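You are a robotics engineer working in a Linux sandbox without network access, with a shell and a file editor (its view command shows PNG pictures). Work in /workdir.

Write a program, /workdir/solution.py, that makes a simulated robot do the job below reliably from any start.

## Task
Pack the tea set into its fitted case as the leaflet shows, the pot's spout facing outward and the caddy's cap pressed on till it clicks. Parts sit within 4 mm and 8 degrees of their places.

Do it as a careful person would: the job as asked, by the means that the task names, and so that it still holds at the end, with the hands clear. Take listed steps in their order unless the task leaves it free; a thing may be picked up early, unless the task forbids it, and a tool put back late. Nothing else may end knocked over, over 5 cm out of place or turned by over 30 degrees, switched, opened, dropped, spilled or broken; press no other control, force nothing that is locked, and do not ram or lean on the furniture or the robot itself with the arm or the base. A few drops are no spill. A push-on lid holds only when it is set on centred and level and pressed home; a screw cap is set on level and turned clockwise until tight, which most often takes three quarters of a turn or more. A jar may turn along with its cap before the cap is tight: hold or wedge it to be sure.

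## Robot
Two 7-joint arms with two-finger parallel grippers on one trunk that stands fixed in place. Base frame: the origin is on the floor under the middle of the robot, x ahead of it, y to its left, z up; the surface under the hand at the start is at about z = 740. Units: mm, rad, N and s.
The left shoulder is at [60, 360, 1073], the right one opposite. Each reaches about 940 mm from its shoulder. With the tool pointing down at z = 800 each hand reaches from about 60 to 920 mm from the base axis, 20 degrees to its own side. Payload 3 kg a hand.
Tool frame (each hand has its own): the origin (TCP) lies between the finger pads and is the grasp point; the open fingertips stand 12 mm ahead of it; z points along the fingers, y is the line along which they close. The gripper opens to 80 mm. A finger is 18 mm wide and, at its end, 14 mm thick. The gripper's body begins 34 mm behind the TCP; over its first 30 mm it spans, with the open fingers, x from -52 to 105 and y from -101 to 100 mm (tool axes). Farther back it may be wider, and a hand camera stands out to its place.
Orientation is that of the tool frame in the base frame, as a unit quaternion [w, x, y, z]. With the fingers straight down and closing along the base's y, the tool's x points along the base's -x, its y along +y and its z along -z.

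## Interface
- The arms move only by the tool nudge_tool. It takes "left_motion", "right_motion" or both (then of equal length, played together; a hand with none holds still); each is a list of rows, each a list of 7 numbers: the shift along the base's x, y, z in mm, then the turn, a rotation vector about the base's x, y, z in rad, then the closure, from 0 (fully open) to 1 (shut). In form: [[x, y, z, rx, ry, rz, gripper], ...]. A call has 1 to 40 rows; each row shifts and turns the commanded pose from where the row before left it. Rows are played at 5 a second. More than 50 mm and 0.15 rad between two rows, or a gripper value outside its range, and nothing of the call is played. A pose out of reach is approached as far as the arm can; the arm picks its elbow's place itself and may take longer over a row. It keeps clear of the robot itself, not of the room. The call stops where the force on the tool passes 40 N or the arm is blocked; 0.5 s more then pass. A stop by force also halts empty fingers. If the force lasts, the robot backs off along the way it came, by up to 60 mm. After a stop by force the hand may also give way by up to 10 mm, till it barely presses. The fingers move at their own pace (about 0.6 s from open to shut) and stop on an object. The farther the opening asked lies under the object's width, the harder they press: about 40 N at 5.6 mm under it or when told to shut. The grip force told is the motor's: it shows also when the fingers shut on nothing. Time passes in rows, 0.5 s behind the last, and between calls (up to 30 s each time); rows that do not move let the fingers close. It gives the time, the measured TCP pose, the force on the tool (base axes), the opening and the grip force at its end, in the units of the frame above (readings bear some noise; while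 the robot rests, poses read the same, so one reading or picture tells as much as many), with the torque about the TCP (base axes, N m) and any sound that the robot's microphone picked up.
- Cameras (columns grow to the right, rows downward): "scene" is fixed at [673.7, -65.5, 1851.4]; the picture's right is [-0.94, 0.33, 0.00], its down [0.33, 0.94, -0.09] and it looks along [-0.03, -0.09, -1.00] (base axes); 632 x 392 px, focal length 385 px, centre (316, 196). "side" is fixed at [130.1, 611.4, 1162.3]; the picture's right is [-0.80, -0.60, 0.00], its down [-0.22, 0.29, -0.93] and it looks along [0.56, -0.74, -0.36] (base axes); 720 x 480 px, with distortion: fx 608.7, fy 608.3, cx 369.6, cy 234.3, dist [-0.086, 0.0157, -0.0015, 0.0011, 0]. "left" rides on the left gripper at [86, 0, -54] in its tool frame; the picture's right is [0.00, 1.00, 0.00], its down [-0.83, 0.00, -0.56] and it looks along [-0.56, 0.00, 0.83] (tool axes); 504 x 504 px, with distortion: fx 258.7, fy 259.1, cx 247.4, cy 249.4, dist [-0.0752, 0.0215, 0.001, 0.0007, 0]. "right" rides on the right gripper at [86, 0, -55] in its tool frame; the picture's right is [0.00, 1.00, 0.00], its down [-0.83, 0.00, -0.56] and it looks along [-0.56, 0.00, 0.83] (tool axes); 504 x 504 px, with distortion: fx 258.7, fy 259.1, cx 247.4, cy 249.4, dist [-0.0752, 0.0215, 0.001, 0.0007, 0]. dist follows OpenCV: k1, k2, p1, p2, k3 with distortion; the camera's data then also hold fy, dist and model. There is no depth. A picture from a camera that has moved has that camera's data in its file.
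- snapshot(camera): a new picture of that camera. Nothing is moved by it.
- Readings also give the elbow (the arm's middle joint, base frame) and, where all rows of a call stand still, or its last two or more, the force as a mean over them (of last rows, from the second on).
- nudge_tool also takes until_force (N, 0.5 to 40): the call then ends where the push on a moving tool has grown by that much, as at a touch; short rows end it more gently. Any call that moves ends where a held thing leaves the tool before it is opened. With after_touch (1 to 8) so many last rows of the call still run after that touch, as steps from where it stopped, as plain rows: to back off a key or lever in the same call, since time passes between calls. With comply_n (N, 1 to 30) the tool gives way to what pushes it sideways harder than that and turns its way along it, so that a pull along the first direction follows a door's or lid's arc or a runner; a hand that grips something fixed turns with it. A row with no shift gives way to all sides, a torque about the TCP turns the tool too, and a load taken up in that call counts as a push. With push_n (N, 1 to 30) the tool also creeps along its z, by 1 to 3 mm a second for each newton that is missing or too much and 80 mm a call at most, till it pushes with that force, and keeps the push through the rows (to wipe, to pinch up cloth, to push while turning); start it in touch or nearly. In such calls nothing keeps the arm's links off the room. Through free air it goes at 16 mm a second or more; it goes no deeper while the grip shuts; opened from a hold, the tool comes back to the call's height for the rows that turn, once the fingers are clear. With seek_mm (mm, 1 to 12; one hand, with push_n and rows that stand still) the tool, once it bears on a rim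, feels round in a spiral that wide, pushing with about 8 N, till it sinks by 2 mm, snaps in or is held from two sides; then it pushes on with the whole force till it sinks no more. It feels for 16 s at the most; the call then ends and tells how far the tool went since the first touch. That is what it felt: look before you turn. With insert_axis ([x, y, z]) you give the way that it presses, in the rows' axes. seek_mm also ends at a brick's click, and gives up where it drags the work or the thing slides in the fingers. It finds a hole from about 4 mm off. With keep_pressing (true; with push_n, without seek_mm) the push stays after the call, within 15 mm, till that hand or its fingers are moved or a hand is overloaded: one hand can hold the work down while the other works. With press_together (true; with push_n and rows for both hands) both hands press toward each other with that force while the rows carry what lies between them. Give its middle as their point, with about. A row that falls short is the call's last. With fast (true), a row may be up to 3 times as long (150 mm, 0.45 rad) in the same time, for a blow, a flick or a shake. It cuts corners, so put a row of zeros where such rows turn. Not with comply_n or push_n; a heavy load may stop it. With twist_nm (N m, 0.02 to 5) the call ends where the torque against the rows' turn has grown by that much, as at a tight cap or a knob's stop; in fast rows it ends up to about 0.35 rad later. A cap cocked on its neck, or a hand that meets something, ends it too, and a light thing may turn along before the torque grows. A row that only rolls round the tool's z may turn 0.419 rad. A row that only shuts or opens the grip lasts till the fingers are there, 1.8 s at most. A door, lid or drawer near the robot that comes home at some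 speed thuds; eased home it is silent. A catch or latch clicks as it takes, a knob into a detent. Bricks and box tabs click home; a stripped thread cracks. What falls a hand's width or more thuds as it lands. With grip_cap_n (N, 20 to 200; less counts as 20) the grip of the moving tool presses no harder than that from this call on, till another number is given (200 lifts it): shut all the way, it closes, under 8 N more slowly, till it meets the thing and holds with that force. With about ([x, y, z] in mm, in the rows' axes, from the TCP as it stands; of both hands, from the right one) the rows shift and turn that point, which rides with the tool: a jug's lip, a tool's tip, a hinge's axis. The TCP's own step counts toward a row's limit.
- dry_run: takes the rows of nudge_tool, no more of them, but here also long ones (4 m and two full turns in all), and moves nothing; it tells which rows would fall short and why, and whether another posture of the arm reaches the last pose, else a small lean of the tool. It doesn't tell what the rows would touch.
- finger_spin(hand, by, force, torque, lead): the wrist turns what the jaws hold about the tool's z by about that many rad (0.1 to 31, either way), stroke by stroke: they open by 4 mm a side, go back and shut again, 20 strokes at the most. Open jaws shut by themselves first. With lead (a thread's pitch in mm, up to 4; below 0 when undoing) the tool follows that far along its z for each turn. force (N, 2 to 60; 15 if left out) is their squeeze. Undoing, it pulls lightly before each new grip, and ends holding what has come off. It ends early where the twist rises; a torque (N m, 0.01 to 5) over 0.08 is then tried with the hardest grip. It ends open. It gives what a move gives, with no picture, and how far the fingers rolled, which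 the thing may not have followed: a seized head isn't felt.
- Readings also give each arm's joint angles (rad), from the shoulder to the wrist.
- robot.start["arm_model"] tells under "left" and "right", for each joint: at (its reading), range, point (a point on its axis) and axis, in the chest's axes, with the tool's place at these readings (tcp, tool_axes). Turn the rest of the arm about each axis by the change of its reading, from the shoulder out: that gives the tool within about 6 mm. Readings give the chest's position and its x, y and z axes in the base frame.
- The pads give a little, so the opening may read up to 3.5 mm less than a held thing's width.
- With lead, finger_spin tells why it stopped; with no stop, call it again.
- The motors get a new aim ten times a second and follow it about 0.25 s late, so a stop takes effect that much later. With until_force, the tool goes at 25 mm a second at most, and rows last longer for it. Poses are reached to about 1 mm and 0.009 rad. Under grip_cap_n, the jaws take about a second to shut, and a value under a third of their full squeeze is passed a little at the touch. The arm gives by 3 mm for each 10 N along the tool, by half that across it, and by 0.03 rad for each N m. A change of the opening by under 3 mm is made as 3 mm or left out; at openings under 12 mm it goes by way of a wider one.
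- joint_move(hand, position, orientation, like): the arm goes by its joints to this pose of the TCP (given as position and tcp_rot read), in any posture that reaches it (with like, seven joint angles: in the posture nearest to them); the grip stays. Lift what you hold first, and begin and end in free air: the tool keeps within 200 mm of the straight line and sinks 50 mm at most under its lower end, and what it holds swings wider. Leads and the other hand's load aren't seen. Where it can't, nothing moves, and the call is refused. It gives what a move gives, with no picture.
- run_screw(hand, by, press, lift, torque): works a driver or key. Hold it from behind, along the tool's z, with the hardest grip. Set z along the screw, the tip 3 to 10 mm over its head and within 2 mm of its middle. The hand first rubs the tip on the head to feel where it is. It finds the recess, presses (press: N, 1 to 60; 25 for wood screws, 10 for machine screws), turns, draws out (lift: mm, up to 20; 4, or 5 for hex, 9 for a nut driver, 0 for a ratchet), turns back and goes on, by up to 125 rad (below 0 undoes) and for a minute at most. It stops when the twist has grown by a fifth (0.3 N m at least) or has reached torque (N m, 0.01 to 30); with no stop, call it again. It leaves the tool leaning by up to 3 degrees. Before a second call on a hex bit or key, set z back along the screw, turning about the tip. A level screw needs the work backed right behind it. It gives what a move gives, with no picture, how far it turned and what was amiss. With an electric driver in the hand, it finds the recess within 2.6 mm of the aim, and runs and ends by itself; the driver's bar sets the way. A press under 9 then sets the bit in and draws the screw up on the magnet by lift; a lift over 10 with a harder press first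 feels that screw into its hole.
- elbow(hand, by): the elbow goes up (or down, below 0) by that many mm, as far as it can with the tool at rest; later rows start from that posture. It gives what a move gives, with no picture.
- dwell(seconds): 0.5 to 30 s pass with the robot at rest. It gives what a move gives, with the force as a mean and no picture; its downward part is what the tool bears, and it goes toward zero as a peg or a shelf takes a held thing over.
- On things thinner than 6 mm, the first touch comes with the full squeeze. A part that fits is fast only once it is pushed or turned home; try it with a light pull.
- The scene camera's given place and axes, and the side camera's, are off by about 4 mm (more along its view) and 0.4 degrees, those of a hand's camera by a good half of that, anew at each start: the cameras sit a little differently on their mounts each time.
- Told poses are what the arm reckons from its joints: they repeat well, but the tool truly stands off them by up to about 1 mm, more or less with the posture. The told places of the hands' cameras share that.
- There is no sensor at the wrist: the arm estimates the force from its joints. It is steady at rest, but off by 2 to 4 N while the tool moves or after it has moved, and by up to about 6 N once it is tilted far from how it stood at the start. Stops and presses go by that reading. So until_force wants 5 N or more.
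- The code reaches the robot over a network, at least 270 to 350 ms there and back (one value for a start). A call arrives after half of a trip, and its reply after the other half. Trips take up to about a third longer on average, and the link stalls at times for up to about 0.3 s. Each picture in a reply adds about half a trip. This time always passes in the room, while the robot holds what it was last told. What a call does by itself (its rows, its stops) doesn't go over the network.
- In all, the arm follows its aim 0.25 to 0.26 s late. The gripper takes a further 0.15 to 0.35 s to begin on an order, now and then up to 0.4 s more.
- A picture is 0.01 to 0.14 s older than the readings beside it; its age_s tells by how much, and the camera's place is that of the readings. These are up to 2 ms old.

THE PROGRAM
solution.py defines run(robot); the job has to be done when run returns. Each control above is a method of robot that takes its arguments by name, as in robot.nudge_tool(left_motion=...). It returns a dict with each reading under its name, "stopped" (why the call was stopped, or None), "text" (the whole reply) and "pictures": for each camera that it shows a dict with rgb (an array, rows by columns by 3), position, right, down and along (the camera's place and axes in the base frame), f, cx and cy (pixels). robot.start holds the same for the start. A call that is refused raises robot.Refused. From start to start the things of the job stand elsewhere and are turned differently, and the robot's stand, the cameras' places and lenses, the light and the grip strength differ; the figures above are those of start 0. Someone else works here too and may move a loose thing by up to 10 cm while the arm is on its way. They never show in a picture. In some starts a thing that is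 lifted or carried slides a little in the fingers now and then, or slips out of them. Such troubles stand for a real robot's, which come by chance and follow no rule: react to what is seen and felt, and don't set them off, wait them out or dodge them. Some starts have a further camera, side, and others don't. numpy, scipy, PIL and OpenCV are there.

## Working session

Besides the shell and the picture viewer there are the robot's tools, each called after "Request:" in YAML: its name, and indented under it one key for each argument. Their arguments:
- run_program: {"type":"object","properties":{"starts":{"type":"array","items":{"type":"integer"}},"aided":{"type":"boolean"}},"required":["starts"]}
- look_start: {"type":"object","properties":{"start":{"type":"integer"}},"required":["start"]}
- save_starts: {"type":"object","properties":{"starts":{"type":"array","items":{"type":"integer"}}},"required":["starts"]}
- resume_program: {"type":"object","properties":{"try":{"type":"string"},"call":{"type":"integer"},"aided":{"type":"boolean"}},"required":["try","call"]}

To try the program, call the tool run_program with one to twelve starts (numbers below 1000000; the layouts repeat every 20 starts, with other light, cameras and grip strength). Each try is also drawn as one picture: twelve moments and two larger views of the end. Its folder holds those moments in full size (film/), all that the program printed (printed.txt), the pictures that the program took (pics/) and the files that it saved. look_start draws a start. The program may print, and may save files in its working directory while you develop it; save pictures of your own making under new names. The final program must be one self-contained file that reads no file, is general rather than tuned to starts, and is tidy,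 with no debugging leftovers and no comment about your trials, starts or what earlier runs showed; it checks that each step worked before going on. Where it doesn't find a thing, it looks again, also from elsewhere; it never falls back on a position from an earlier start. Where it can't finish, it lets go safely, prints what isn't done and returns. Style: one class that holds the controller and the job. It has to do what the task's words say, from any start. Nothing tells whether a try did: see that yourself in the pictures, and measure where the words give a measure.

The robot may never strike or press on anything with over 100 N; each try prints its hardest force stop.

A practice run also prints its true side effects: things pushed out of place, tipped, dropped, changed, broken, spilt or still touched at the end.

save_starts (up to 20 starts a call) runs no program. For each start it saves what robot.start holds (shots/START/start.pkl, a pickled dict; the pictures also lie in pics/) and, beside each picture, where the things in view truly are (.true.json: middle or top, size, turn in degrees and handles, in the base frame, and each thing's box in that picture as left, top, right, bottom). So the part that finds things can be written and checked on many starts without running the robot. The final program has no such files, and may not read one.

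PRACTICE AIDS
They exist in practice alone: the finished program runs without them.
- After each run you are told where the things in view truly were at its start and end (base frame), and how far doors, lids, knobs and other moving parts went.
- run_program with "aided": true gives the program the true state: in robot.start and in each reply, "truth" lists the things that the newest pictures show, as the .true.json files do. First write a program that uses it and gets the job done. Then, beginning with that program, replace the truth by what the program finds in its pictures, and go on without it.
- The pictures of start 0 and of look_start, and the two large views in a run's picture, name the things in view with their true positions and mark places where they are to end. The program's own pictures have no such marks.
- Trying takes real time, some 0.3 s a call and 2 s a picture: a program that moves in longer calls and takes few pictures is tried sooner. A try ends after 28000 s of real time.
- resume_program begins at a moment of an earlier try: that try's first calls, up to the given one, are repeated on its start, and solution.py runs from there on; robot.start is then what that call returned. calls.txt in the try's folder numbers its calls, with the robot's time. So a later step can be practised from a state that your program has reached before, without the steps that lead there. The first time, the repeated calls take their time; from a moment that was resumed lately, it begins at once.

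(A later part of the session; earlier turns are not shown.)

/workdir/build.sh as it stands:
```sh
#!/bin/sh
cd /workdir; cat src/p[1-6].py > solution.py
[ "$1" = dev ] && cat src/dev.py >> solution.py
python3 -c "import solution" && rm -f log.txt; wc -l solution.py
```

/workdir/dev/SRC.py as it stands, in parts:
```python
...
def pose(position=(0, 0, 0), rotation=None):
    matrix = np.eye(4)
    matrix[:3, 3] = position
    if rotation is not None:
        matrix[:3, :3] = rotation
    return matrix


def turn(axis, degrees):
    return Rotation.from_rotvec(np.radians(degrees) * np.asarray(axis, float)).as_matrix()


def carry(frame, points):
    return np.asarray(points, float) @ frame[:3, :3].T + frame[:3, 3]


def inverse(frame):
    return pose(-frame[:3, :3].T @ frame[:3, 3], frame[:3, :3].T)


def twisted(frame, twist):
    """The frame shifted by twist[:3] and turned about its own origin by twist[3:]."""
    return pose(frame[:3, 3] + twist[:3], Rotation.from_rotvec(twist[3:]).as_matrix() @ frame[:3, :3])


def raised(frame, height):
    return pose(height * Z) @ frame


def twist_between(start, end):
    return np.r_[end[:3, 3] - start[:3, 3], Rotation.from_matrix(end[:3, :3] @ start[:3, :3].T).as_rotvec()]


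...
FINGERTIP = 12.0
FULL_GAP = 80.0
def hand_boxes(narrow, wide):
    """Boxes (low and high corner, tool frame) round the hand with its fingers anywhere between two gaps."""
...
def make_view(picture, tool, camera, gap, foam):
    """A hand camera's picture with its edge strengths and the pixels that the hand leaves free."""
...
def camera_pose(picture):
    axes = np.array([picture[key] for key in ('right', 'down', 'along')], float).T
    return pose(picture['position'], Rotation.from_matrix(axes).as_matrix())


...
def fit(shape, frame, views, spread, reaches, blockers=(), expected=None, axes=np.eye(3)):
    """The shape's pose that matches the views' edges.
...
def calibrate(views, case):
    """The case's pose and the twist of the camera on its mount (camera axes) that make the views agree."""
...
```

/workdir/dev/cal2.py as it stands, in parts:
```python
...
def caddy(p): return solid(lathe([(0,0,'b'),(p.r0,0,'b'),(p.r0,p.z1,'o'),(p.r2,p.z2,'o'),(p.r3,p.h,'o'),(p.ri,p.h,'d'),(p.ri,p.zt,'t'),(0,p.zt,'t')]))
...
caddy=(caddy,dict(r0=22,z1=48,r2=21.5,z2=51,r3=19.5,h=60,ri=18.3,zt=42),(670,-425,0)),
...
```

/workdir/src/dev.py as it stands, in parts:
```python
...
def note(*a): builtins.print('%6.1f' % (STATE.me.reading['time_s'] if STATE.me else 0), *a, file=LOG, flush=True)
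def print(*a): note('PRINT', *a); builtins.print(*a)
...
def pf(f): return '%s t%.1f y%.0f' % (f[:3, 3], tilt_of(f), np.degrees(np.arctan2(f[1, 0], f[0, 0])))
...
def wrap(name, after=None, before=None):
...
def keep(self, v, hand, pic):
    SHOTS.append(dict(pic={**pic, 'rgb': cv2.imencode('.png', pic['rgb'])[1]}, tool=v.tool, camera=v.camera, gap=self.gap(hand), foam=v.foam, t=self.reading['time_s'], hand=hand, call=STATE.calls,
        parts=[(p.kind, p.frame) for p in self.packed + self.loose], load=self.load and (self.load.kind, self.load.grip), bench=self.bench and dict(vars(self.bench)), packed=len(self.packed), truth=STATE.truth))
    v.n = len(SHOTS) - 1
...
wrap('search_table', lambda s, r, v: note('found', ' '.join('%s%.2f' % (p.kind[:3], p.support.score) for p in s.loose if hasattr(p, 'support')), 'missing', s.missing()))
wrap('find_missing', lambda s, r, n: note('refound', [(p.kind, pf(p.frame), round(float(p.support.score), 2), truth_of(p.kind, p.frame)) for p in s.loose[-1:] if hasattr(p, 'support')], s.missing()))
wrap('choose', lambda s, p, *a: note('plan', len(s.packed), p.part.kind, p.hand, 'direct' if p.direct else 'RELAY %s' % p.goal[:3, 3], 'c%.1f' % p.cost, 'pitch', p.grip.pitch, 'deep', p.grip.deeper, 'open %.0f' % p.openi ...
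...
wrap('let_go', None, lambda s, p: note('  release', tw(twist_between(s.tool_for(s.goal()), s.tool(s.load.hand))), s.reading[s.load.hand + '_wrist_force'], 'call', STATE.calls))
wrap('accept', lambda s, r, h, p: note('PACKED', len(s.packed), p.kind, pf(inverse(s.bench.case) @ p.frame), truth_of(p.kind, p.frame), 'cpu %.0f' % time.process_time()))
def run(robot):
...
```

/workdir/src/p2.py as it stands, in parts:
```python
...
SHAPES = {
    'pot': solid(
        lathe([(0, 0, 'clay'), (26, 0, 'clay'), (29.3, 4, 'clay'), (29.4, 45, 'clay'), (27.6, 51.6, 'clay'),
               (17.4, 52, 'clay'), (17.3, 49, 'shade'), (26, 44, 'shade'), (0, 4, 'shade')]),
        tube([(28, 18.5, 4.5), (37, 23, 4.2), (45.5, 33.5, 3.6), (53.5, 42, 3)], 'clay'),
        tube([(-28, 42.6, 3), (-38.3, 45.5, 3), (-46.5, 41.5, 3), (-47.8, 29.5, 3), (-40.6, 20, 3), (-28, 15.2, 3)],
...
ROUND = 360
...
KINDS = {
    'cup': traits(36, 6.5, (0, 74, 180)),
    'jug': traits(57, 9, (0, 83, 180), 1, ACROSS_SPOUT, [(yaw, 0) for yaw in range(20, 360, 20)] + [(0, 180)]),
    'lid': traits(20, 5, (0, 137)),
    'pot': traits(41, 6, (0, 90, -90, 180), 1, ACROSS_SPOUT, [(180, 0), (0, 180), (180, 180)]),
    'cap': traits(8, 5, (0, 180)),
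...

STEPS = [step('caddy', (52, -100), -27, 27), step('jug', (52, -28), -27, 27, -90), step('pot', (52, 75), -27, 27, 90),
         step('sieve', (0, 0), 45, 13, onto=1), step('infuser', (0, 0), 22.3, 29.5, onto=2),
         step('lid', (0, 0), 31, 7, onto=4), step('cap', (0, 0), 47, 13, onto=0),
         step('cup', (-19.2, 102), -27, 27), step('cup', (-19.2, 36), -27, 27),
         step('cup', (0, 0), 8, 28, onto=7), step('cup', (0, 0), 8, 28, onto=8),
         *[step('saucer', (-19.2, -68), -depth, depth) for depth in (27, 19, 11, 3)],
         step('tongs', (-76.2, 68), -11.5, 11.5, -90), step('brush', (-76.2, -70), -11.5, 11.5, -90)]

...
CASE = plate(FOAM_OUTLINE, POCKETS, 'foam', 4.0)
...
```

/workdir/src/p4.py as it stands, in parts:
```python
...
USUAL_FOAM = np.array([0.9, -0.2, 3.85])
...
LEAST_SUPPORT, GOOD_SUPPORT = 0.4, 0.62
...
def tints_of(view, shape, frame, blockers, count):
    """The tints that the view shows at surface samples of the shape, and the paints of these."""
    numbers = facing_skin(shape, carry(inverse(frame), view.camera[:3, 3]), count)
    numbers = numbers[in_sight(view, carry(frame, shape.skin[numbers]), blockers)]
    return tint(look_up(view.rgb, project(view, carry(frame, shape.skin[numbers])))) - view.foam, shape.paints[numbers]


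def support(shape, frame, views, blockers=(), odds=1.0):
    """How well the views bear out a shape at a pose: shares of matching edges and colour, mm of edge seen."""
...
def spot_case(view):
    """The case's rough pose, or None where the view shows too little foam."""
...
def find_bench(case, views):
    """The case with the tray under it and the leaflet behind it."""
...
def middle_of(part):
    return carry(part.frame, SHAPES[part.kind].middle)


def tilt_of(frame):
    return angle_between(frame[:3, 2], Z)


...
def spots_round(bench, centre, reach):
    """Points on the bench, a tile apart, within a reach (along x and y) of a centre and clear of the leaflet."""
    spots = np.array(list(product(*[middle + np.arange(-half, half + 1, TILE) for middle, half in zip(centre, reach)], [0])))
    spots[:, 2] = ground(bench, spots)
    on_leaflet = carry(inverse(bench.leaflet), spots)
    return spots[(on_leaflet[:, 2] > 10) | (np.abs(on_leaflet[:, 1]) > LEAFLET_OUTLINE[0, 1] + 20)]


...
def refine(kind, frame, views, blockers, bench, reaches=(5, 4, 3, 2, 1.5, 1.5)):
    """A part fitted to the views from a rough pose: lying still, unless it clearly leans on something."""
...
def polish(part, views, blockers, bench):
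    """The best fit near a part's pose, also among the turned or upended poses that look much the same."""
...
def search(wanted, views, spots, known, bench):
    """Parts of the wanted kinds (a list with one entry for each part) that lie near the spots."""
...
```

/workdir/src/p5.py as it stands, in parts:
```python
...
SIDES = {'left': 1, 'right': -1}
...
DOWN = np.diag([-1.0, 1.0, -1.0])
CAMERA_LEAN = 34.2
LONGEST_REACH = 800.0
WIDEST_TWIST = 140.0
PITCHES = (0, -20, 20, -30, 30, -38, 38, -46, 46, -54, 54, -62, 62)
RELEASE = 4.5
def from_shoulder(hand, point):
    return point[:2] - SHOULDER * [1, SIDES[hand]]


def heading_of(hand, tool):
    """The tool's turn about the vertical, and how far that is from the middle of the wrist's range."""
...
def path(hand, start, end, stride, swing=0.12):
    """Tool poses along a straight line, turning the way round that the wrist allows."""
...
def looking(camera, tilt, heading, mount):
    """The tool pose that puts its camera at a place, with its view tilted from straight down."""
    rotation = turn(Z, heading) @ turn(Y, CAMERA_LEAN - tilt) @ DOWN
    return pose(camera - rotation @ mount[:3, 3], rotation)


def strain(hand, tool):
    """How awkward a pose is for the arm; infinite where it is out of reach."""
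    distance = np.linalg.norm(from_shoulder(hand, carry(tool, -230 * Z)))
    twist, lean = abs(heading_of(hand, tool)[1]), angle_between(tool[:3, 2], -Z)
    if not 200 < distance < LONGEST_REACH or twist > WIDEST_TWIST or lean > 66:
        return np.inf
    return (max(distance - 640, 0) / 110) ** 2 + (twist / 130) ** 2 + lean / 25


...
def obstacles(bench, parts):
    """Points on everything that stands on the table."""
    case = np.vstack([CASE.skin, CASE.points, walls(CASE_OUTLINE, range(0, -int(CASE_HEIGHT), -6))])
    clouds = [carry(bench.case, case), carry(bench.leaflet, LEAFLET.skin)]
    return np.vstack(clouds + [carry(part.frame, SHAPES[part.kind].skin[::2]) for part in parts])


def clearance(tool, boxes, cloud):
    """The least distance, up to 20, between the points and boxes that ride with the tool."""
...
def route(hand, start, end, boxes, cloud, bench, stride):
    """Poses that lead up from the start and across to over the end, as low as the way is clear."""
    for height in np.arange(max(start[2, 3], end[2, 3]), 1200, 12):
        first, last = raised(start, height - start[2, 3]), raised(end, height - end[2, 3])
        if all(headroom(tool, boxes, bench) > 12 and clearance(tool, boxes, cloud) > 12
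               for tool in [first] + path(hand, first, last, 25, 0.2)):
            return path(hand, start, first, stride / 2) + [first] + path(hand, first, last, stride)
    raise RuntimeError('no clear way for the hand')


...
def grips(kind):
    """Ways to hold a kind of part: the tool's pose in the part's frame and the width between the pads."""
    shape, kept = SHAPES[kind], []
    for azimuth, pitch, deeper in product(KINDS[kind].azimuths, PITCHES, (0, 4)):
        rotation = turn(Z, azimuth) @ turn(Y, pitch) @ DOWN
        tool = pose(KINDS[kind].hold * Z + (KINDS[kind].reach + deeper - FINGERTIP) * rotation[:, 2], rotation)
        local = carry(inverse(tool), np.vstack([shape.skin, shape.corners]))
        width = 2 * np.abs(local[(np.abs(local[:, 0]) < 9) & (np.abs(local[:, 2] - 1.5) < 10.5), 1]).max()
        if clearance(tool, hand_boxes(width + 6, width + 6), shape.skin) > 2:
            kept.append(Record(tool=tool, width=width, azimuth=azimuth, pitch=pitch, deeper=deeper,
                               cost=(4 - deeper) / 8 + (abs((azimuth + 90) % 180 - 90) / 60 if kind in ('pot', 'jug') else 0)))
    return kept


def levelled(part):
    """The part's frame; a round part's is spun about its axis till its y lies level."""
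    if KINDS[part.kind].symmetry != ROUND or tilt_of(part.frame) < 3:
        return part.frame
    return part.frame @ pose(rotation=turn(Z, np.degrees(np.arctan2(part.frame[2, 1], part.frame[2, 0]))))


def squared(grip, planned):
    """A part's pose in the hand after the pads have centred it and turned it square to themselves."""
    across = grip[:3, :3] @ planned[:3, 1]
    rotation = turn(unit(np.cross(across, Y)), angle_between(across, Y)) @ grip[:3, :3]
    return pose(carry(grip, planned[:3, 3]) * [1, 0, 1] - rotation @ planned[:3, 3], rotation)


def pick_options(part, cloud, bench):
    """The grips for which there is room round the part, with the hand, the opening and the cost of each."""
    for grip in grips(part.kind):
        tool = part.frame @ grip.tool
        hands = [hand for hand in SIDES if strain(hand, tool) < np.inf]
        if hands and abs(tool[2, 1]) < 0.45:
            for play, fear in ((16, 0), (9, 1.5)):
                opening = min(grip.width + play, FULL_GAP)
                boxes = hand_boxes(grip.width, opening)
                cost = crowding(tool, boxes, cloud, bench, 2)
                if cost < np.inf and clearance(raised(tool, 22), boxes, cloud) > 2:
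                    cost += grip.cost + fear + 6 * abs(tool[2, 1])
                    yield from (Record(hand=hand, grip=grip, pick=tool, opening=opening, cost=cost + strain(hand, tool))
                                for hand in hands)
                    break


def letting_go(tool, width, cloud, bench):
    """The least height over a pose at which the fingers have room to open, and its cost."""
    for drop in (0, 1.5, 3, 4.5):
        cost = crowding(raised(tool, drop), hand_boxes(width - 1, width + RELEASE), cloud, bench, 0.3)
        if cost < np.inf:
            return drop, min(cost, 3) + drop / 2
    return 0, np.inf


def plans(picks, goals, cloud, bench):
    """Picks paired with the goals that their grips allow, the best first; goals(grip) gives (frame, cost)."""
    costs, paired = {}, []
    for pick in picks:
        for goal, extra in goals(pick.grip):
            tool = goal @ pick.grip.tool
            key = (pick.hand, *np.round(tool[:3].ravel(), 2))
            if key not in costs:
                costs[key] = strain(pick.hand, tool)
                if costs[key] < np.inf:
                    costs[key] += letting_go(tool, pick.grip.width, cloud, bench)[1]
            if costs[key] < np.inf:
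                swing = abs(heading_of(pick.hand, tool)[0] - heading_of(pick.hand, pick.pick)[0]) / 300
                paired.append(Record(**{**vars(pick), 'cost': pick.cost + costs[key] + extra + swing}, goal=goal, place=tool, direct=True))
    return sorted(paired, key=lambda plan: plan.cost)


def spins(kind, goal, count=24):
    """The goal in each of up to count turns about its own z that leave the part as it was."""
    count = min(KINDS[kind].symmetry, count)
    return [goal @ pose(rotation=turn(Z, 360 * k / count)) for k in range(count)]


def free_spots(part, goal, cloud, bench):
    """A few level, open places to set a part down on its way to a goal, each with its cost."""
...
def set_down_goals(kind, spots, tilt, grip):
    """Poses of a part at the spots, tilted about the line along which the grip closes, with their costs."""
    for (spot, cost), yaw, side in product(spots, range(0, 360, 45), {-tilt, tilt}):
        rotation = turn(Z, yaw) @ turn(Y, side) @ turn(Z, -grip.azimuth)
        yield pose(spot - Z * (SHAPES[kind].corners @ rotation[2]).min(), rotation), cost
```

```bash
cd /workdir && python3 - <<'E'
import re
def sub(f, a, b, n=1):
    s = open(f).read(); assert s.count(a) >= 1, (f, a); open(f, 'w').write(s.replace(a, b) if n == 0 else s.replace(a, b, n))
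sub('src/p2.py', """STEPS = [step('caddy', (52, -100), -27, 27), step('jug', (52, -28), -27, 27, -90), step('pot', (52, 75), -27, 27, 90),
         step('sieve', (0, 0), 45, 13, onto=1), step('infuser', (0, 0), 22.3, 29.5, onto=2),
         step('lid', (0, 0), 31, 7, onto=4), step('cap', (0, 0), 47, 13, onto=0),
         step('cup', (-19.2, 102), -27, 27), step('cup', (-19.2, 36), -27, 27),
         step('cup', (0, 0), 8, 28, onto=7), step('cup', (0, 0), 8, 28, onto=8),
         *[step('saucer', (-19.2, -68), -depth, depth) for depth in (27, 19, 11, 3)],
         step('tongs', (-76.2, 68), -11.5, 11.5, -90), step('brush', (-76.2, -70), -11.5, 11.5, -90)]""",
"""STEPS = [step('caddy', (52, -100), -28, 28), step('jug', (52, -28), -28, 28, -90), step('pot', (52, 75), -28, 28, 90),
         step('sieve', (0, 0), 45, 13, onto=1), step('infuser', (0, 0), 22.3, 29.5, onto=2),
         step('lid', (0, 0), 31, 7, onto=4), step('cap', (0, 0), 48, 12, onto=0),
         step('cup', (-19.2, 102), -28, 28), step('cup', (-19.2, 36), -28, 28),
         step('cup', (0, 0), 9.7, 26.3, onto=7), step('cup', (0, 0), 9.7, 26.3, onto=8),
         *[step('saucer', (-19.2, -68), -depth, depth) for depth in (28, 20, 12, 4)],
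         step('tongs', (-76.2, 68), -12, 12, -90), step('brush', (-76.2, -70), -12, 12, -90)]""")
sub('src/p5.py', "LONGEST_REACH = 800.0\n", "SHORTEST_REACH, LONGEST_REACH = 315.0, 800.0\n")
sub('src/p5.py', """    if not 200 < distance < LONGEST_REACH or twist > WIDEST_TWIST or lean > 66:
        return np.inf
    return (max(distance - 640, 0) / 110) ** 2 + (twist / 130) ** 2 + lean / 25
""", """    across = -SIDES[hand] * tool[1, 3]
    if not SHORTEST_REACH < distance < LONGEST_REACH or twist > WIDEST_TWIST or lean > 66 or across > 300:
        return np.inf
    excess = np.maximum([(distance - 640) / 110, (345 - distance) / 30, twist / 130, (across - 150) / 100], 0)
    return excess @ excess + lean / 25
""")
sub('src/p5.py', """    for height in np.arange(max(start[2, 3], end[2, 3]), 1200, 12):
        first, last = raised(start, height - start[2, 3]), raised(end, height - end[2, 3])
""", """    for height in np.arange(min(max(start[2, 3], end[2, 3]), bench.case[2, 3] + 130), 1200, 12):
        first, last = (raised(tool, max(height - tool[2, 3], 0)) for tool in (start, end))
""")
sub('src/p5.py', """def letting_go(tool, width, cloud, bench):
    \"\"\"The least height over a pose at which the fingers have room to open, and its cost.\"\"\"
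    for drop in (0, 1.5, 3, 4.5):
""", """def letting_go(tool, width, cloud, bench, highest=5):
    \"\"\"The least height over a pose at which the fingers have room to open, and its cost.\"\"\"
    for drop in range(highest + 1):
""")
sub('src/p5.py', """                               cost=(4 - deeper) / 8 + (abs((azimuth + 90) % 180 - 90) / 60 if kind in ('pot', 'jug') else 0)))
""", """                               cost=(4 - deeper) / 8 + askew / 60))
""")
sub('src/p5.py', """        if clearance(tool, hand_boxes(width + 6, width + 6), shape.skin) > 2:
""", """        askew = abs((azimuth + 90) % 180 - 90) if KINDS[kind].symmetry == 1 else 0
        if clearance(tool, hand_boxes(width + 6, width + 6), shape.skin) > 2:
""")
sub('src/p5.py', """                paired.append(Record(**{**vars(pick), 'cost': pick.cost + costs[key] + extra + swing}, goal=goal, place=tool, direct=True))
""", """                cost = pick.cost + costs[key] + extra + swing
                paired.append(Record(**{**vars(pick), 'cost': cost}, goal=goal, place=tool, direct=True))
""")
E
cat > src/p6.py <<'E'
# ---------------------------------------------------------------- the job

# Camera places (offset from the case's top for the left hand, tilt, heading) for the first looks at the case.
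CASE_LOOKS = [((-60, 0, 230), 15, 0), ((-150, 0, 170), 40, 0), ((-30, 110, 180), 30, -80), ((-70, -90, 180), 30, 45)]
# Camera offsets (x, y) for the left hand's half of the table, and others for looking again.
SURVEYS = [[(-10, 230), (-10, 430), (-110, 430), (-110, 230), (-210, 230), (-210, 430)],
           [(-260, 80), (-120, 80), (20, 140), (40, 330), (30, 520), (-150, 560), (-160, 330), (-290, 330)]]
LOOKOUTS = [((450, -60, 1140), 0), ((430, -220, 1170), 20), ((380, 60, 1200), 0)]
SURVEY_HEIGHT = 235.0
PARKING = np.array([400.0, 440.0, 1080.0])
TOUCH = 7.0
SQUEEZE = 40.0
CAP_PRESS = 33.0
ATTEMPTS = 10


class TeaSetPacker:
    """Moves the two hands, keeps track of where everything is and packs the parts one by one."""

    def __init__(self, robot):
        self.robot, self.reading = robot, robot.start
        self.aim = {hand: self.tool(hand) for hand in SIDES}
        self.opening = dict.fromkeys(SIDES, FULL_GAP)
        self.mount = {hand: inverse(self.tool(hand)) @ camera_pose(robot.start['pictures'][hand]) for hand in SIDES}
        self.mount_error = {hand: pose() for hand in SIDES}
        self.foam = dict.fromkeys(SIDES, USUAL_FOAM)
        self.bench = None
        self.loose = []
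        self.packed = {}
        self.load = None
        self.lost = None
        self.clicked = False

    # -- moving

    def tool(self, hand):
        w, x, y, z = self.reading[f'{hand}_tcp_rot']
        return pose(self.reading[f'{hand}_position'], Rotation.from_quat([x, y, z, w]).as_matrix())

    def gap(self, hand):
        return self.reading[f'{hand}_finger_gap']

    def rows(self, hand, poses):
        closure = float(np.clip(1 - self.opening[hand] / FULL_GAP, 0, 1))
        return [[*twist_between(a, b).tolist(), closure] for a, b in zip([self.aim[hand]] + poses, poses)]

    def play(self, hand, poses, **options):
        """Moves the hand through the poses and tells whether it got to the last one unhindered."""
        for first in range(0, len(poses), 40):
            stretch, start = poses[first:first + 40], self.aim[hand]
            self.reading = self.robot.nudge_tool(**{f'{hand}_motion': self.rows(hand, stretch)}, **options)
            self.clicked |= any(line.startswith('heard') and ('snap' in line or 'click' in line)
                                for line in self.reading['text'].splitlines())
            tool, stopped = self.tool(hand), self.reading['stopped'] or ''
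            miss = twist_between(tool, stretch[-1])
            unhindered = not stopped and np.linalg.norm(miss[:3]) < 5 and np.linalg.norm(miss[3:]) < 0.04
            self.aim[hand] = stretch[-1] if unhindered else self.resumed_aim(hand, [start] + stretch)
            self.check_load(stopped)
            if not unhindered:
                return False
        return True

    def resumed_aim(self, hand, poses):
        """The commanded pose after a move through the poses that did not get to its end."""
        tool, stopped = self.tool(hand), self.reading['stopped'] or ''
        if "row's line" in stopped:
            line = [each for a, b in zip(poses, poses[1:]) for each in [a] + path(hand, a, b, 0.5)]
            return min(line, key=lambda each: np.linalg.norm(twist_between(each, tool) * [1, 1, 1, 99, 99, 99]))
        return tool if stopped or 'out of reach' in self.reading['text'] else poses[-1]

    def slide(self, hand, target, stride, **options):
        """Moves the hand in a straight line and lets it settle."""
        return self.play(hand, path(hand, self.aim[hand], target, stride) + [target] * 2, **options)

    def feel(self, hand, target, stride=4):
        """Moves the hand slowly in a straight line and tells whether it got there without a touch."""
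        return self.slide(hand, target, stride, until_force=TOUCH)

    def boxes(self, hand):
        """Boxes round the hand and what it holds."""
        boxes = hand_boxes(*sorted([self.gap(hand), self.opening[hand] or self.gap(hand)]))
        if self.load and self.load.hand == hand:
            corners = carry(self.load.grip, SHAPES[self.load.kind].corners)
            boxes = np.concatenate([boxes, [[corners.min(0), corners.max(0)]]])
        return boxes

    def travel(self, hand, target):
        """Moves the hand over everything to the target; near the table it comes down by feel."""
        poses = [self.aim[hand]]
        if self.bench:
            stride = 30 if self.load else 45
            poses = route(hand, self.aim[hand], target, self.boxes(hand), self.cloud(), self.bench, stride)
        if self.bench and target[2, 3] < min(poses[-1][2, 3] - 1, self.bench.case[2, 3] + 100):
            arrived = self.play(hand, poses + poses[-1:]) and self.feel(hand, target, 5)
        else:
            arrived = self.play(hand, poses + path(hand, poses[-1], target, 30) + [target] * 2)
        if not arrived:
            raise RuntimeError(f'the {hand} hand was held up on its way')

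    def reaches(self, hand, targets):
        poses = []
        for target in targets:
            poses += path(hand, (poses or [self.aim[hand]])[-1], target, 120, 0.8)
        return 'fall short' not in self.robot.dry_run(**{f'{hand}_motion': self.rows(hand, poses)})['text']

    def set_fingers(self, hand, opening):
        self.opening[hand] = opening
        self.play(hand, [self.aim[hand]], grip_cap_n=SQUEEZE)

    def park(self, hand):
        parking = pose(PARKING * [1, SIDES[hand], 1], DOWN)
        if np.linalg.norm(twist_between(self.aim[hand], parking)) > 3:
            self.travel(hand, parking)

    def take_over(self, hand):
        """Gets the other hand out of this one's way."""
        self.park(next(other for other in SIDES if other != hand))

    # -- looking

    def view_of(self, hand, picture):
        camera = camera_pose(picture)
        return make_view(picture, camera @ inverse(self.mount[hand]), camera @ self.mount_error[hand], self.gap(hand),
                         self.foam[hand])

    def picture(self, hand):
        return self.robot.snapshot(camera=hand)['pictures'][hand]

    def look(self, hand):
        return self.view_of(hand, self.picture(hand))

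    def pictures_from(self, hand, stations):
        """Pictures from those of the (camera place, tilt, heading) that the hand can reach."""
        self.take_over(hand)
        self.opening[hand] = FULL_GAP
        for camera, tilt, heading in stations:
            tool = looking(np.array(camera, float), tilt, heading, self.mount[hand])
            clear = not self.bench or clearance(tool, self.boxes(hand), self.cloud()) > 15
            if clear and self.reaches(hand, [tool]):
                self.travel(hand, tool)
                yield self.picture(hand)

    def views_from(self, hand, stations):
        return [self.view_of(hand, picture) for picture in self.pictures_from(hand, stations)]

    def parts(self, without=None):
        return [part for part in [*self.packed.values(), *self.loose] if part is not without]

    def cloud(self, without=None):
        return obstacles(self.bench, self.parts(without))

    def blockers(self, without=None):
        return [(SHAPES[part.kind], part.frame) for part in self.parts(without)] + [(CASE, self.bench.case)]

    def find_case(self):
        for picture in self.pictures_from('right', [(camera, 22, heading) for camera, heading in LOOKOUTS]):
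            view = self.view_of('right', picture)
            case = spot_case(view)
            if case is not None and support(CASE, case, [view]).edges > 0.45:
                return case, view
        raise RuntimeError('the case was not found')

    def calibrate_on(self, hand, case):
        """Learns how the hand's camera sits and how it shows the foam; gives the case's pose and the views."""
        side = SIDES[hand]
        pictures = list(self.pictures_from(hand, [(case[:3, 3] + np.array(offset) * [1, side, 1], tilt, heading * side)
                                                  for offset, tilt, heading in CASE_LOOKS]))
        views = [self.view_of(hand, picture) for picture in pictures]
        case, self.mount_error[hand] = calibrate(views, case)
        if len(views) < 2 or support(CASE, case, views).edges < 0.45:
            raise RuntimeError(f'the {hand} camera does not show the case')
        tints = [tints_of(view, CASE, case, (), 200)[0] + view.foam for view in views]
        self.foam[hand] = np.median(np.vstack(tints), 0)
        return case, [self.view_of(hand, picture) for picture in pictures]

    def survey(self, hand, offsets):
        return self.views_from(hand, [(self.bench.case[:3, 3] + (x, y * SIDES[hand], SURVEY_HEIGHT), 23, 0)
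                                      for x, y in offsets])

    def missing(self):
        """The kinds of the parts whose places are not known."""
        kinds = [step.kind for step in STEPS]
        for part in self.parts() + ([self.load] if self.load else []):
            kinds.remove(part.kind)
        return kinds

    def search_table(self, views):
        spots = spots_round(self.bench, self.bench.tray[:2, 3] - (35, 0), (306, 612))
        self.loose += search(self.missing(), views, spots, self.parts(), self.bench)

    def take_stock(self):
        """Finds the case, the tray, the leaflet and the parts."""
        case, lookout = self.find_case()
        views = []
        for hand in ('right', 'left'):
            case, close = self.calibrate_on(hand, case)
            self.bench = self.bench or find_bench(case, close + [lookout])
            views += self.survey(hand, SURVEYS[0])
        self.bench = find_bench(case, close + views + [lookout])
        self.search_table(views)

    def nearest_hand(self, point):
        return min(SIDES, key=lambda hand: np.linalg.norm(from_shoulder(hand, point)))

    def search_near(self, point):
        top = np.r_[point[:2], self.bench.case[2, 3] + SURVEY_HEIGHT]
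        views = self.views_from(self.nearest_hand(point),
                                [(top + (x, y, 0), 20, 0) for x, y in ((-150, 0), (-60, 75), (-60, -75))])
        if views:
            self.track_case(views)
            spots = spots_round(self.bench, point[:2], (162, 162))
            found = search(self.missing(), views, spots, self.parts(), self.bench)
            self.loose += [part for part in found if part.support.score > 0.5]

    def find_missing(self):
        """Looks for the parts whose places are not known: where one was last seen, then all over the table."""
        lost, self.lost = self.lost, None
        if lost and lost.kind == STEPS[self.due()].kind:
            if np.linalg.norm((middle_of(lost) - self.goal()[:3, 3])[:2]) < 60:
                self.check_place(self.nearest_hand(middle_of(lost)), lost)
        if lost and self.missing():
            self.search_near(middle_of(lost))
        for offsets in SURVEYS:
            if self.missing():
                self.search_table([view for hand in SIDES for view in self.survey(hand, offsets)])

    def track_case(self, views):
        """Brings the case's pose, and with it those of the packed parts, up to date."""
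        old = self.bench.case
        blockers = self.blockers()[:-1]
        if self.load:
            blockers.append((SHAPES[self.load.kind], views[0].tool @ self.load.grip))
        for reaches in ((5, 4, 2, 1.5), (30, 24, 18, 12, 8, 6, 4, 2, 1.5)):
            case = fit(CASE, old, views, (reaches[0], reaches[0], 1, 0.1, 0.1, reaches[0] / 2), reaches, blockers)
            seen = support(CASE, case, views, blockers)
            if seen.seen < 150:
                return False
            if seen.edges > 0.45:
                self.move_case(case)
                return True
        return False

    def move_case(self, case):
        for part in self.packed.values():
            part.frame = case @ inverse(self.bench.case) @ part.frame
        self.bench.case = case

    def lose(self, part, trouble):
        """Forgets where a part is, so that it is looked for anew, and gives up the present attempt."""
        self.loose = [other for other in self.loose if other is not part]
        self.lost = part
        raise RuntimeError(f'the {part.kind} {trouble}')

    def study(self, part, views, thoroughly=False):
        """Brings a loose part's pose up to date, and makes sure that the newest view shows it there."""
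        blockers = self.blockers(part)
        fitted = refine(part.kind, part.frame, views, blockers, self.bench)
        if thoroughly:
            fitted = polish(fitted, views, blockers, self.bench)
        seen = support(SHAPES[part.kind], fitted.frame, views[-1:], blockers)
        if seen.score < 0.33:
            self.lose(part, 'is not where it was')
        part.frame = fitted.frame

    def check_neighbours(self, part, view):
        for other in self.loose:
            if other is not part and np.linalg.norm(middle_of(other) - middle_of(part)) < 200:
                blockers = self.blockers(other)
                if support(SHAPES[other.kind], other.frame, [view], blockers).seen > 4 * SHAPES[other.kind].radius:
                    if refine(other.kind, other.frame, [view], blockers, self.bench).support.score < 0.25:
                        self.lose(other, 'is not where it was')

    # -- picking up

    def due(self):
        """The number of the first step that is not done, or None."""
        return next((number for number in range(len(STEPS)) if number not in self.packed), None)

    def goal(self, number=None):
        """Where the part of a step, by default the next, belongs."""
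        step = STEPS[self.due() if number is None else number]
        if step.onto is None:
            return self.bench.case @ step.frame
        return pose(carry(self.packed[step.onto].frame, step.frame[:3, 3]), self.bench.case[:3, :3])

    def direct_plans(self, part, picks, cloud):
        """Ways to take the part straight to its place."""
        goals = [(goal, 0) for goal in spins(part.kind, self.goal())]
        return plans([pick for pick in picks if abs(pick.grip.pitch) <= 20], lambda grip: goals, cloud, self.bench)

    def relay_plans(self, part, picks, cloud):
        """Ways to stand the part on a free spot, as upright as can be."""
        spots = free_spots(part, self.goal(), cloud, self.bench)
        for tilt in KINDS[part.kind].rests:
            if 0 <= tilt < tilt_of(part.frame) + 10:
                found = plans(picks[:16], lambda grip: set_down_goals(part.kind, spots, tilt, grip), cloud, self.bench)
                for plan in found:
                    plan.cost, plan.direct = plan.cost + tilt / 10, False
                if found:
                    return found
        return []

    def choose(self, parts, hands=tuple(SIDES)):
        """The best plan that an arm can carry out, for any of the parts."""
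        for part in parts:
            part.frame = levelled(part)
        clouds = [self.cloud(part) for part in parts]
        picks = [sorted((pick for pick in pick_options(part, cloud, self.bench) if pick.hand in hands),
                        key=lambda pick: pick.cost) for part, cloud in zip(parts, clouds)]
        for planner in (self.direct_plans, self.relay_plans):
            options = sorted((plan for each in zip(parts, picks, clouds) for plan in planner(*each)),
                             key=lambda plan: plan.cost)
            for rank in sorted({int(1.3 ** power) - 1 for power in range(30)}):
                if rank < len(options):
                    plan = options[rank]
                    self.take_over(plan.hand)
                    if self.reaches(plan.hand, [raised(plan.pick, 90), plan.pick, raised(plan.pick, 90),
                                                raised(plan.place, 80), plan.place]):
                        return plan
        raise RuntimeError(f'no way was found to move the {STEPS[self.due()].kind}')

    def pick_up(self, plan):
        """Looks closely at the plan's part, takes it and gives the plan that was followed."""
        hand, part = plan.hand, plan.part
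        self.opening[hand] = FULL_GAP
        self.travel(hand, raised(plan.pick, 100))
        views = [self.look(hand)]
        self.check_neighbours(part, views[0])
        self.study(part, views, thoroughly=True)
        plan = self.choose([part], [hand])
        self.opening[hand] = plan.opening
        top = carry(part.frame, SHAPES[part.kind].corners)[:, 2].max()
        self.travel(hand, raised(plan.pick, max(top + 2 * FINGERTIP - plan.pick[2, 3], 30)))
        views.append(self.look(hand))
        self.study(part, views)
        target = part.frame @ plan.grip.tool
        self.feel(hand, raised(target, self.aim[hand][2, 3] - target[2, 3]))
        if not self.feel(hand, target, 3) and self.tool(hand)[2, 3] > target[2, 3] + 2:
            self.lose(part, 'could not be reached round')
        view = self.look(hand)
        self.study(part, [view])
        grip = inverse(view.tool) @ part.frame
        if np.linalg.norm(carry(grip, plan.grip.tool[:3, 3])) > 5:
            raise RuntimeError(f'the {part.kind} has shifted between the fingers')
        self.set_fingers(hand, 0)
        self.play(hand, [self.aim[hand]] * 2)
        if not -5 < self.gap(hand) - plan.grip.width < 2.5:
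            self.set_fingers(hand, plan.opening)
            self.lose(part, 'was not gripped')
        self.loose = [other for other in self.loose if other is not part]
        self.load = Record(kind=part.kind, hand=hand, grip=squared(grip, plan.grip.tool), gap=self.gap(hand))
        self.slide(hand, raised(self.aim[hand], 24), 8)
        return plan

    def check_load(self, stopped):
        """Gives up the present attempt if the part has left the fingers."""
        load = self.load
        if load and ('left the tool' in stopped or self.gap(load.hand) < 0.6 * load.gap):
            self.load = None
            part = Record(kind=load.kind, frame=self.tool(load.hand) @ load.grip)
            self.slide(load.hand, raised(self.aim[load.hand], 40), 10)
            self.lose(part, 'slipped out of the fingers')

    def track_load(self, view):
        """Brings the held part's pose in the hand up to date."""
        load, shape = self.load, SHAPES[self.load.kind]

        def fitted(twist, spread):
            start = view.tool @ twisted(pose(), twist) @ load.grip
            frame = fit(shape, start, [view], spread, (7, 5, 3, 2, 1.5, 1.5), axes=view.tool[:3, :3])
            return support(shape, frame, [view]).edges, frame

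        score, frame = fitted(np.zeros(6), (1.5, 0.3, 0.4, 0.2, 0.4, 1))
        for x, z, pitch in product((0, -5, 5), (0, 5), (0, -0.2, 0.2)):
            other = fitted(np.array([x, 0, z, 0, pitch, 0]), (5, 0.5, 4, 1, 8, 3))
            if other[0] > score + 0.06:
                score, frame = other
            if score > GOOD_SUPPORT:
                break
        if score < 0.3:
            raise RuntimeError(f'the {load.kind} does not sit in the fingers as it should')
        load.grip = inverse(view.tool) @ frame

    # -- putting down

    def tool_for(self, goal):
        """The tool pose nearest to the present one that brings the held part to the goal."""
        tools = [each @ inverse(self.load.grip) for each in spins(self.load.kind, goal, ROUND)]
        return max(tools, key=lambda tool: np.sum(tool[:3, :3] * self.aim[self.load.hand][:3, :3]))

    def let_go(self, play):
        """Opens the fingers a little, lifts the hand off the part and gives the part."""
        load, hand, self.load = self.load, self.load.hand, None
        part = Record(kind=load.kind, frame=self.tool(hand) @ load.grip)
        self.set_fingers(hand, max(self.gap(hand) + play, 13))
        self.play(hand, [self.aim[hand]])
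        self.feel(hand, raised(self.aim[hand], 32), 5)
        return part

    def set_down(self, goal, place):
        """Stands the held part on a free spot."""
        hand = self.load.hand
        self.travel(hand, raised(place, 20))
        self.track_load(self.look(hand))
        target = self.tool_for(goal)
        self.feel(hand, raised(target, 10))
        self.feel(hand, raised(target, -3), 1.5)
        self.loose.append(self.let_go(12))

    def line_up(self, height):
        """Brings the held part to a height over its place, by sight; gives the tool pose that seats it."""
        hand = self.load.hand
        for _ in range(5):
            view = self.look(hand)
            self.track_load(view)
            if not self.track_case([view]):
                raise RuntimeError('the case is not where it was')
            seat = self.tool_for(self.goal())
            error = twist_between(view.tool, raised(seat, height))
            if np.linalg.norm(error[:2]) < 0.7 and abs(error[2]) < 3 and np.linalg.norm(error[3:]) < 0.015:
                break
            self.feel(hand, twisted(self.aim[hand], error), 3)
        return twisted(self.aim[hand], twist_between(self.tool(hand), seat))

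    def insert(self, plan):
        """Lowers the held part into its place and lets go of it."""
        hand, step = plan.hand, STEPS[self.due()]
        self.travel(hand, raised(plan.place, step.depth + 14))
        self.clicked = False
        for shift in ((0, 0), (0, 0), (1, 0), (-1, 0), (0, 1), (0, -1)):
            seat = pose((*shift, 0)) @ self.line_up(step.depth + 4)
            drop, cost = letting_go(self.tool_for(self.goal()), self.load.gap + 1, self.cloud(), self.bench, 8)
            if cost == np.inf:
                raise RuntimeError(f'the {step.kind} has slid too far to be put in')
            self.feel(hand, raised(seat, step.depth + 1.5), 1.5)
            self.feel(hand, raised(seat, drop or -4), 2)
            left = self.tool(hand)[2, 3] - seat[2, 3]
            if left < drop + 2.5 or step.kind == 'cap' and left < step.depth - 4:
                break
            self.slide(hand, raised(seat, step.depth + 4), 6)
        else:
            raise RuntimeError(f'the {step.kind} does not go into its place')
        if step.kind == 'cap':
            self.press(hand)
        return self.let_go(RELEASE)

    def press(self, hand):
        """Presses straight down till the cap clicks or the force is ample, and eases off again."""
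        for _ in range(5):
            if not self.clicked and self.reading[f'{hand}_wrist_force'][2] < CAP_PRESS - 4:
                self.slide(hand, raised(self.aim[hand], -4), 1)
        self.slide(hand, raised(self.aim[hand], self.tool(hand)[2, 3] - self.aim[hand][2, 3]), 2)

    def press_with_fingertips(self, hand, cap):
        """Presses on the middle of a cap that lies on the caddy."""
        top = carry(cap.frame, 2 * SHAPES['cap'].middle)
        touching = pose(top + FINGERTIP * Z, turn(Z, heading_of(hand, self.aim[hand])[0]) @ DOWN)
        self.set_fingers(hand, 16)
        self.travel(hand, raised(touching, 14))
        self.feel(hand, raised(touching, -6), 1.5)
        self.press(hand)
        self.slide(hand, raised(touching, 60), 12)

    def in_place(self, number, part, views):
        """Fits a part to views of a step's place; tells whether they show it there and how far off it is."""
        shape, blockers = SHAPES[part.kind], self.blockers(part)
        goal = max(spins(part.kind, self.goal(number), ROUND), key=lambda each: np.sum(each[:3, :3] * part.frame[:3, :3]))
        frame = fit(shape, goal, views, (2, 2, 2, 2, 2, 4), (5, 4, 3, 2, 1.5, 1.5), blockers)
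        error = twist_between(goal @ pose(shape.middle * Z), frame @ pose(shape.middle * Z))
        twins = [other for other in self.parts(part) if other.kind == part.kind]
        seen = support(shape, frame, views, blockers)
        shown = seen.edges > 0.35 and all(np.linalg.norm(other.frame[:3, 3] - frame[:3, 3]) > 4 for other in twins)
        right = np.linalg.norm(error[:3]) < 3.5 and np.degrees(np.linalg.norm(error[3:])) < 7
        return Record(frame=frame, shown=shown, right=right, seen=seen)

    def accept(self, hand, part):
        """Counts a part that was let go as packed if it is seen to sit in its place."""
        self.loose.append(part)
        self.opening[hand] = FULL_GAP
        self.slide(hand, raised(self.aim[hand], 45), 15)
        view = self.look(hand)
        self.track_case([view])
        verdict = self.in_place(self.due(), part, [view])
        if not verdict.shown:
            self.lose(part, 'is not seen in its place')
        part.frame = verdict.frame
        self.finish_step(hand, part, verdict.right)

    def finish_step(self, hand, part, right):
        if part.kind == 'cap':
            if not self.clicked and right:
                self.press_with_fingertips(hand, part)
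            right = self.clicked
        if not right:
            raise RuntimeError(f'the {part.kind} does not sit right')
        self.loose = [other for other in self.loose if other is not part]
        self.packed[self.due()] = part

    def close_views(self, hand, point):
        """Views of a point of the case from near by."""
        return self.views_from(hand, [(point + turn(Z, heading) @ (-110, 0, 150), 36, heading)
                                      for heading in (0, -60 * SIDES[hand])])

    def check_place(self, hand, part):
        """Looks whether a part that was lost near its place has come to lie in it."""
        views = self.close_views(hand, self.goal()[:3, 3] + STEPS[self.due()].depth * Z)
        self.track_case(views)
        verdict = self.in_place(self.due(), part, views)
        if verdict.shown and verdict.seen.score > 0.4:
            part.frame = verdict.frame
            self.loose.append(part)
            self.finish_step(hand, part, verdict.right)

    # -- the job

    def free_the_hands(self):
        """Stands a part that is still held on a free spot."""
        if self.load:
            load, hand = self.load, self.load.hand
            self.slide(hand, raised(self.aim[hand], 30), 8)
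            part = Record(kind=load.kind, frame=self.tool(hand) @ load.grip)
            cloud, tool = self.cloud(), inverse(load.grip)
            spots = free_spots(part, self.goal(), cloud, self.bench)
            held = Record(hand=hand, pick=self.aim[hand], cost=0, grip=Record(tool=tool, width=load.gap, azimuth=0))
            for plan in plans([held], lambda grip: set_down_goals(load.kind, spots, 0, grip), cloud, self.bench):
                if self.reaches(hand, [raised(plan.place, 80), plan.place]):
                    return self.set_down(plan.goal, plan.place)

    def pack_next(self):
        """One attempt at the next step of the leaflet."""
        number = self.due()
        self.free_the_hands()
        if self.lost or STEPS[number].kind in self.missing():
            self.find_missing()
        if number == self.due():
            plan = self.pick_up(self.choose([part for part in self.loose if part.kind == STEPS[number].kind]))
            if plan.direct:
                self.accept(plan.hand, self.insert(plan))
            else:
                self.set_down(plan.goal, plan.place)

    def run(self):
        self.take_stock()
        attempts = 0
        while self.due() is not None and attempts < ATTEMPTS:
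            count = len(self.packed)
            try:
                self.pack_next()
            except RuntimeError as trouble:
                print(f'Trying again: {trouble}.')
            attempts = attempts + 1 if len(self.packed) == count else 0
        self.free_the_hands()
        for hand in SIDES:
            self.park(hand)
        left = [step.kind for number, step in enumerate(STEPS) if number not in self.packed]
        print(f'Not packed: {", ".join(left)}.' if left else 'The tea set is packed.')


def run(robot):
    TeaSetPacker(robot).run()
E
python3 - <<'E'
def sub(f, a, b, n=1):
    s = open(f).read(); assert s.count(a) >= 1, (f, a); open(f, 'w').write(s.replace(a, b) if n == 0 else s.replace(a, b, n))
sub('/workdir/src/p5.py', "yield from (Record(hand=hand, grip=grip, pick=tool, opening=opening, cost=cost + strain(hand, tool))\n                                for hand in hands)",
 "yield from (Record(part=part, hand=hand, grip=grip, pick=tool, opening=opening,\n                                       cost=cost + strain(hand, tool)) for hand in hands)")
f='/workdir/src/dev.py'
sub(f, "for p in self.packed + self.loose]", "for p in self.parts()]")
sub(f, "wrap('find_missing', lambda s, r, n:", "wrap('find_missing', lambda s, r:")
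sub(f, "wrap('accept', lambda s, r, h, p: note('PACKED'", "wrap('in_place', lambda s, r, n, p, v: note('  inplace #%d' % v[0].n, n, r.shown, r.right, 'e%.2f c%.2f s%.2f mm%.0f' % (r.seen.edges, r.seen.colour, r.seen.score, r.seen.seen), pf(inverse(s.bench.case) @ r.frame)))\nwrap('finish_step', lambda s, r, h, p, ok: note('PACKED'")
E
./build.sh dev; grep -n "heard" runs/008_*/log.txt | cut -c1-200; grep -h "stop" runs/00[2-8]*/printed.txt runs/008*/log.txt | grep -o "stopped in row.*" | sed 's/row [0-9]*/row N/; s/(left hand)//; s/(right hand)//; s/ \[.*//' | sort | uniq -c | cut -c1-300
```

```text
1650 solution.py
runs/008_start11/log.txt:91: 482.1    stop 243 right None [627.5, -147.3, 821.6] [-5.4, -2.9, 26.0] gap 44.0 ['heard: snap']
runs/008_start3/log.txt:95: 494.1    stop 249 right None [627.8, -149.6, 819.5] [-7.6, -1.9, 22.2] gap 44.5 ['heard: snap']
     24 stopped in row N : the force on the tool changed by as much as was asked; the commanded pose now lies on the row's line, as far along as the tool got
      2 stopped in row N : the held thing left the tool; the commanded pose is now the measured one
```

```bash
cd /workdir && cat > dev/ed.py <<'E'
def sub(f, a, b, n=1):
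    f = '/workdir/src/' + f + '.py'
    s = open(f).read(); assert s.count(a) >= 1, (f, a); open(f, 'w').write(s.replace(a, b) if n == 0 else s.replace(a, b, n))
E
python3 - <<'E'
import sys; sys.path.insert(0,'dev')
from ed import sub
sub('p6', """        for _ in range(5):
            if not self.clicked and self.reading[f'{hand}_wrist_force'][2] < CAP_PRESS - 4:
                self.slide(hand, raised(self.aim[hand], -4), 1)
""", """        for _ in range(16):
            if self.reading[f'{hand}_wrist_force'][2] < (CAP_PRESS / 2 if self.clicked else CAP_PRESS):
                self.slide(hand, raised(self.aim[hand], -1.5), 1.5)
""")
sub('p6', "CAP_PRESS = 33.0", "CAP_PRESS = 31.0")
E
./build.sh dev; cat > dev/sum.sh <<'E'
#!/bin/bash
# summary of troubles in runs with prefix $1
for d in /workdir/runs/$1_start*; do
  echo "== $(basename $d) $(grep -c PACKED $d/log.txt) packed, $(grep -c RELAY $d/log.txt) relay plans, $(grep PACKED $d/log.txt | tail -1 | grep -o 'cpu.*')"
  grep -E "PRINT|Traceback|Error|missing \['" $d/log.txt | grep -v "is packed" | cut -c1-${2:-130} | sed 's/PRINT Trying again: //'
done
E
chmod +x dev/sum.sh
```

```text
1650 solution.py
```

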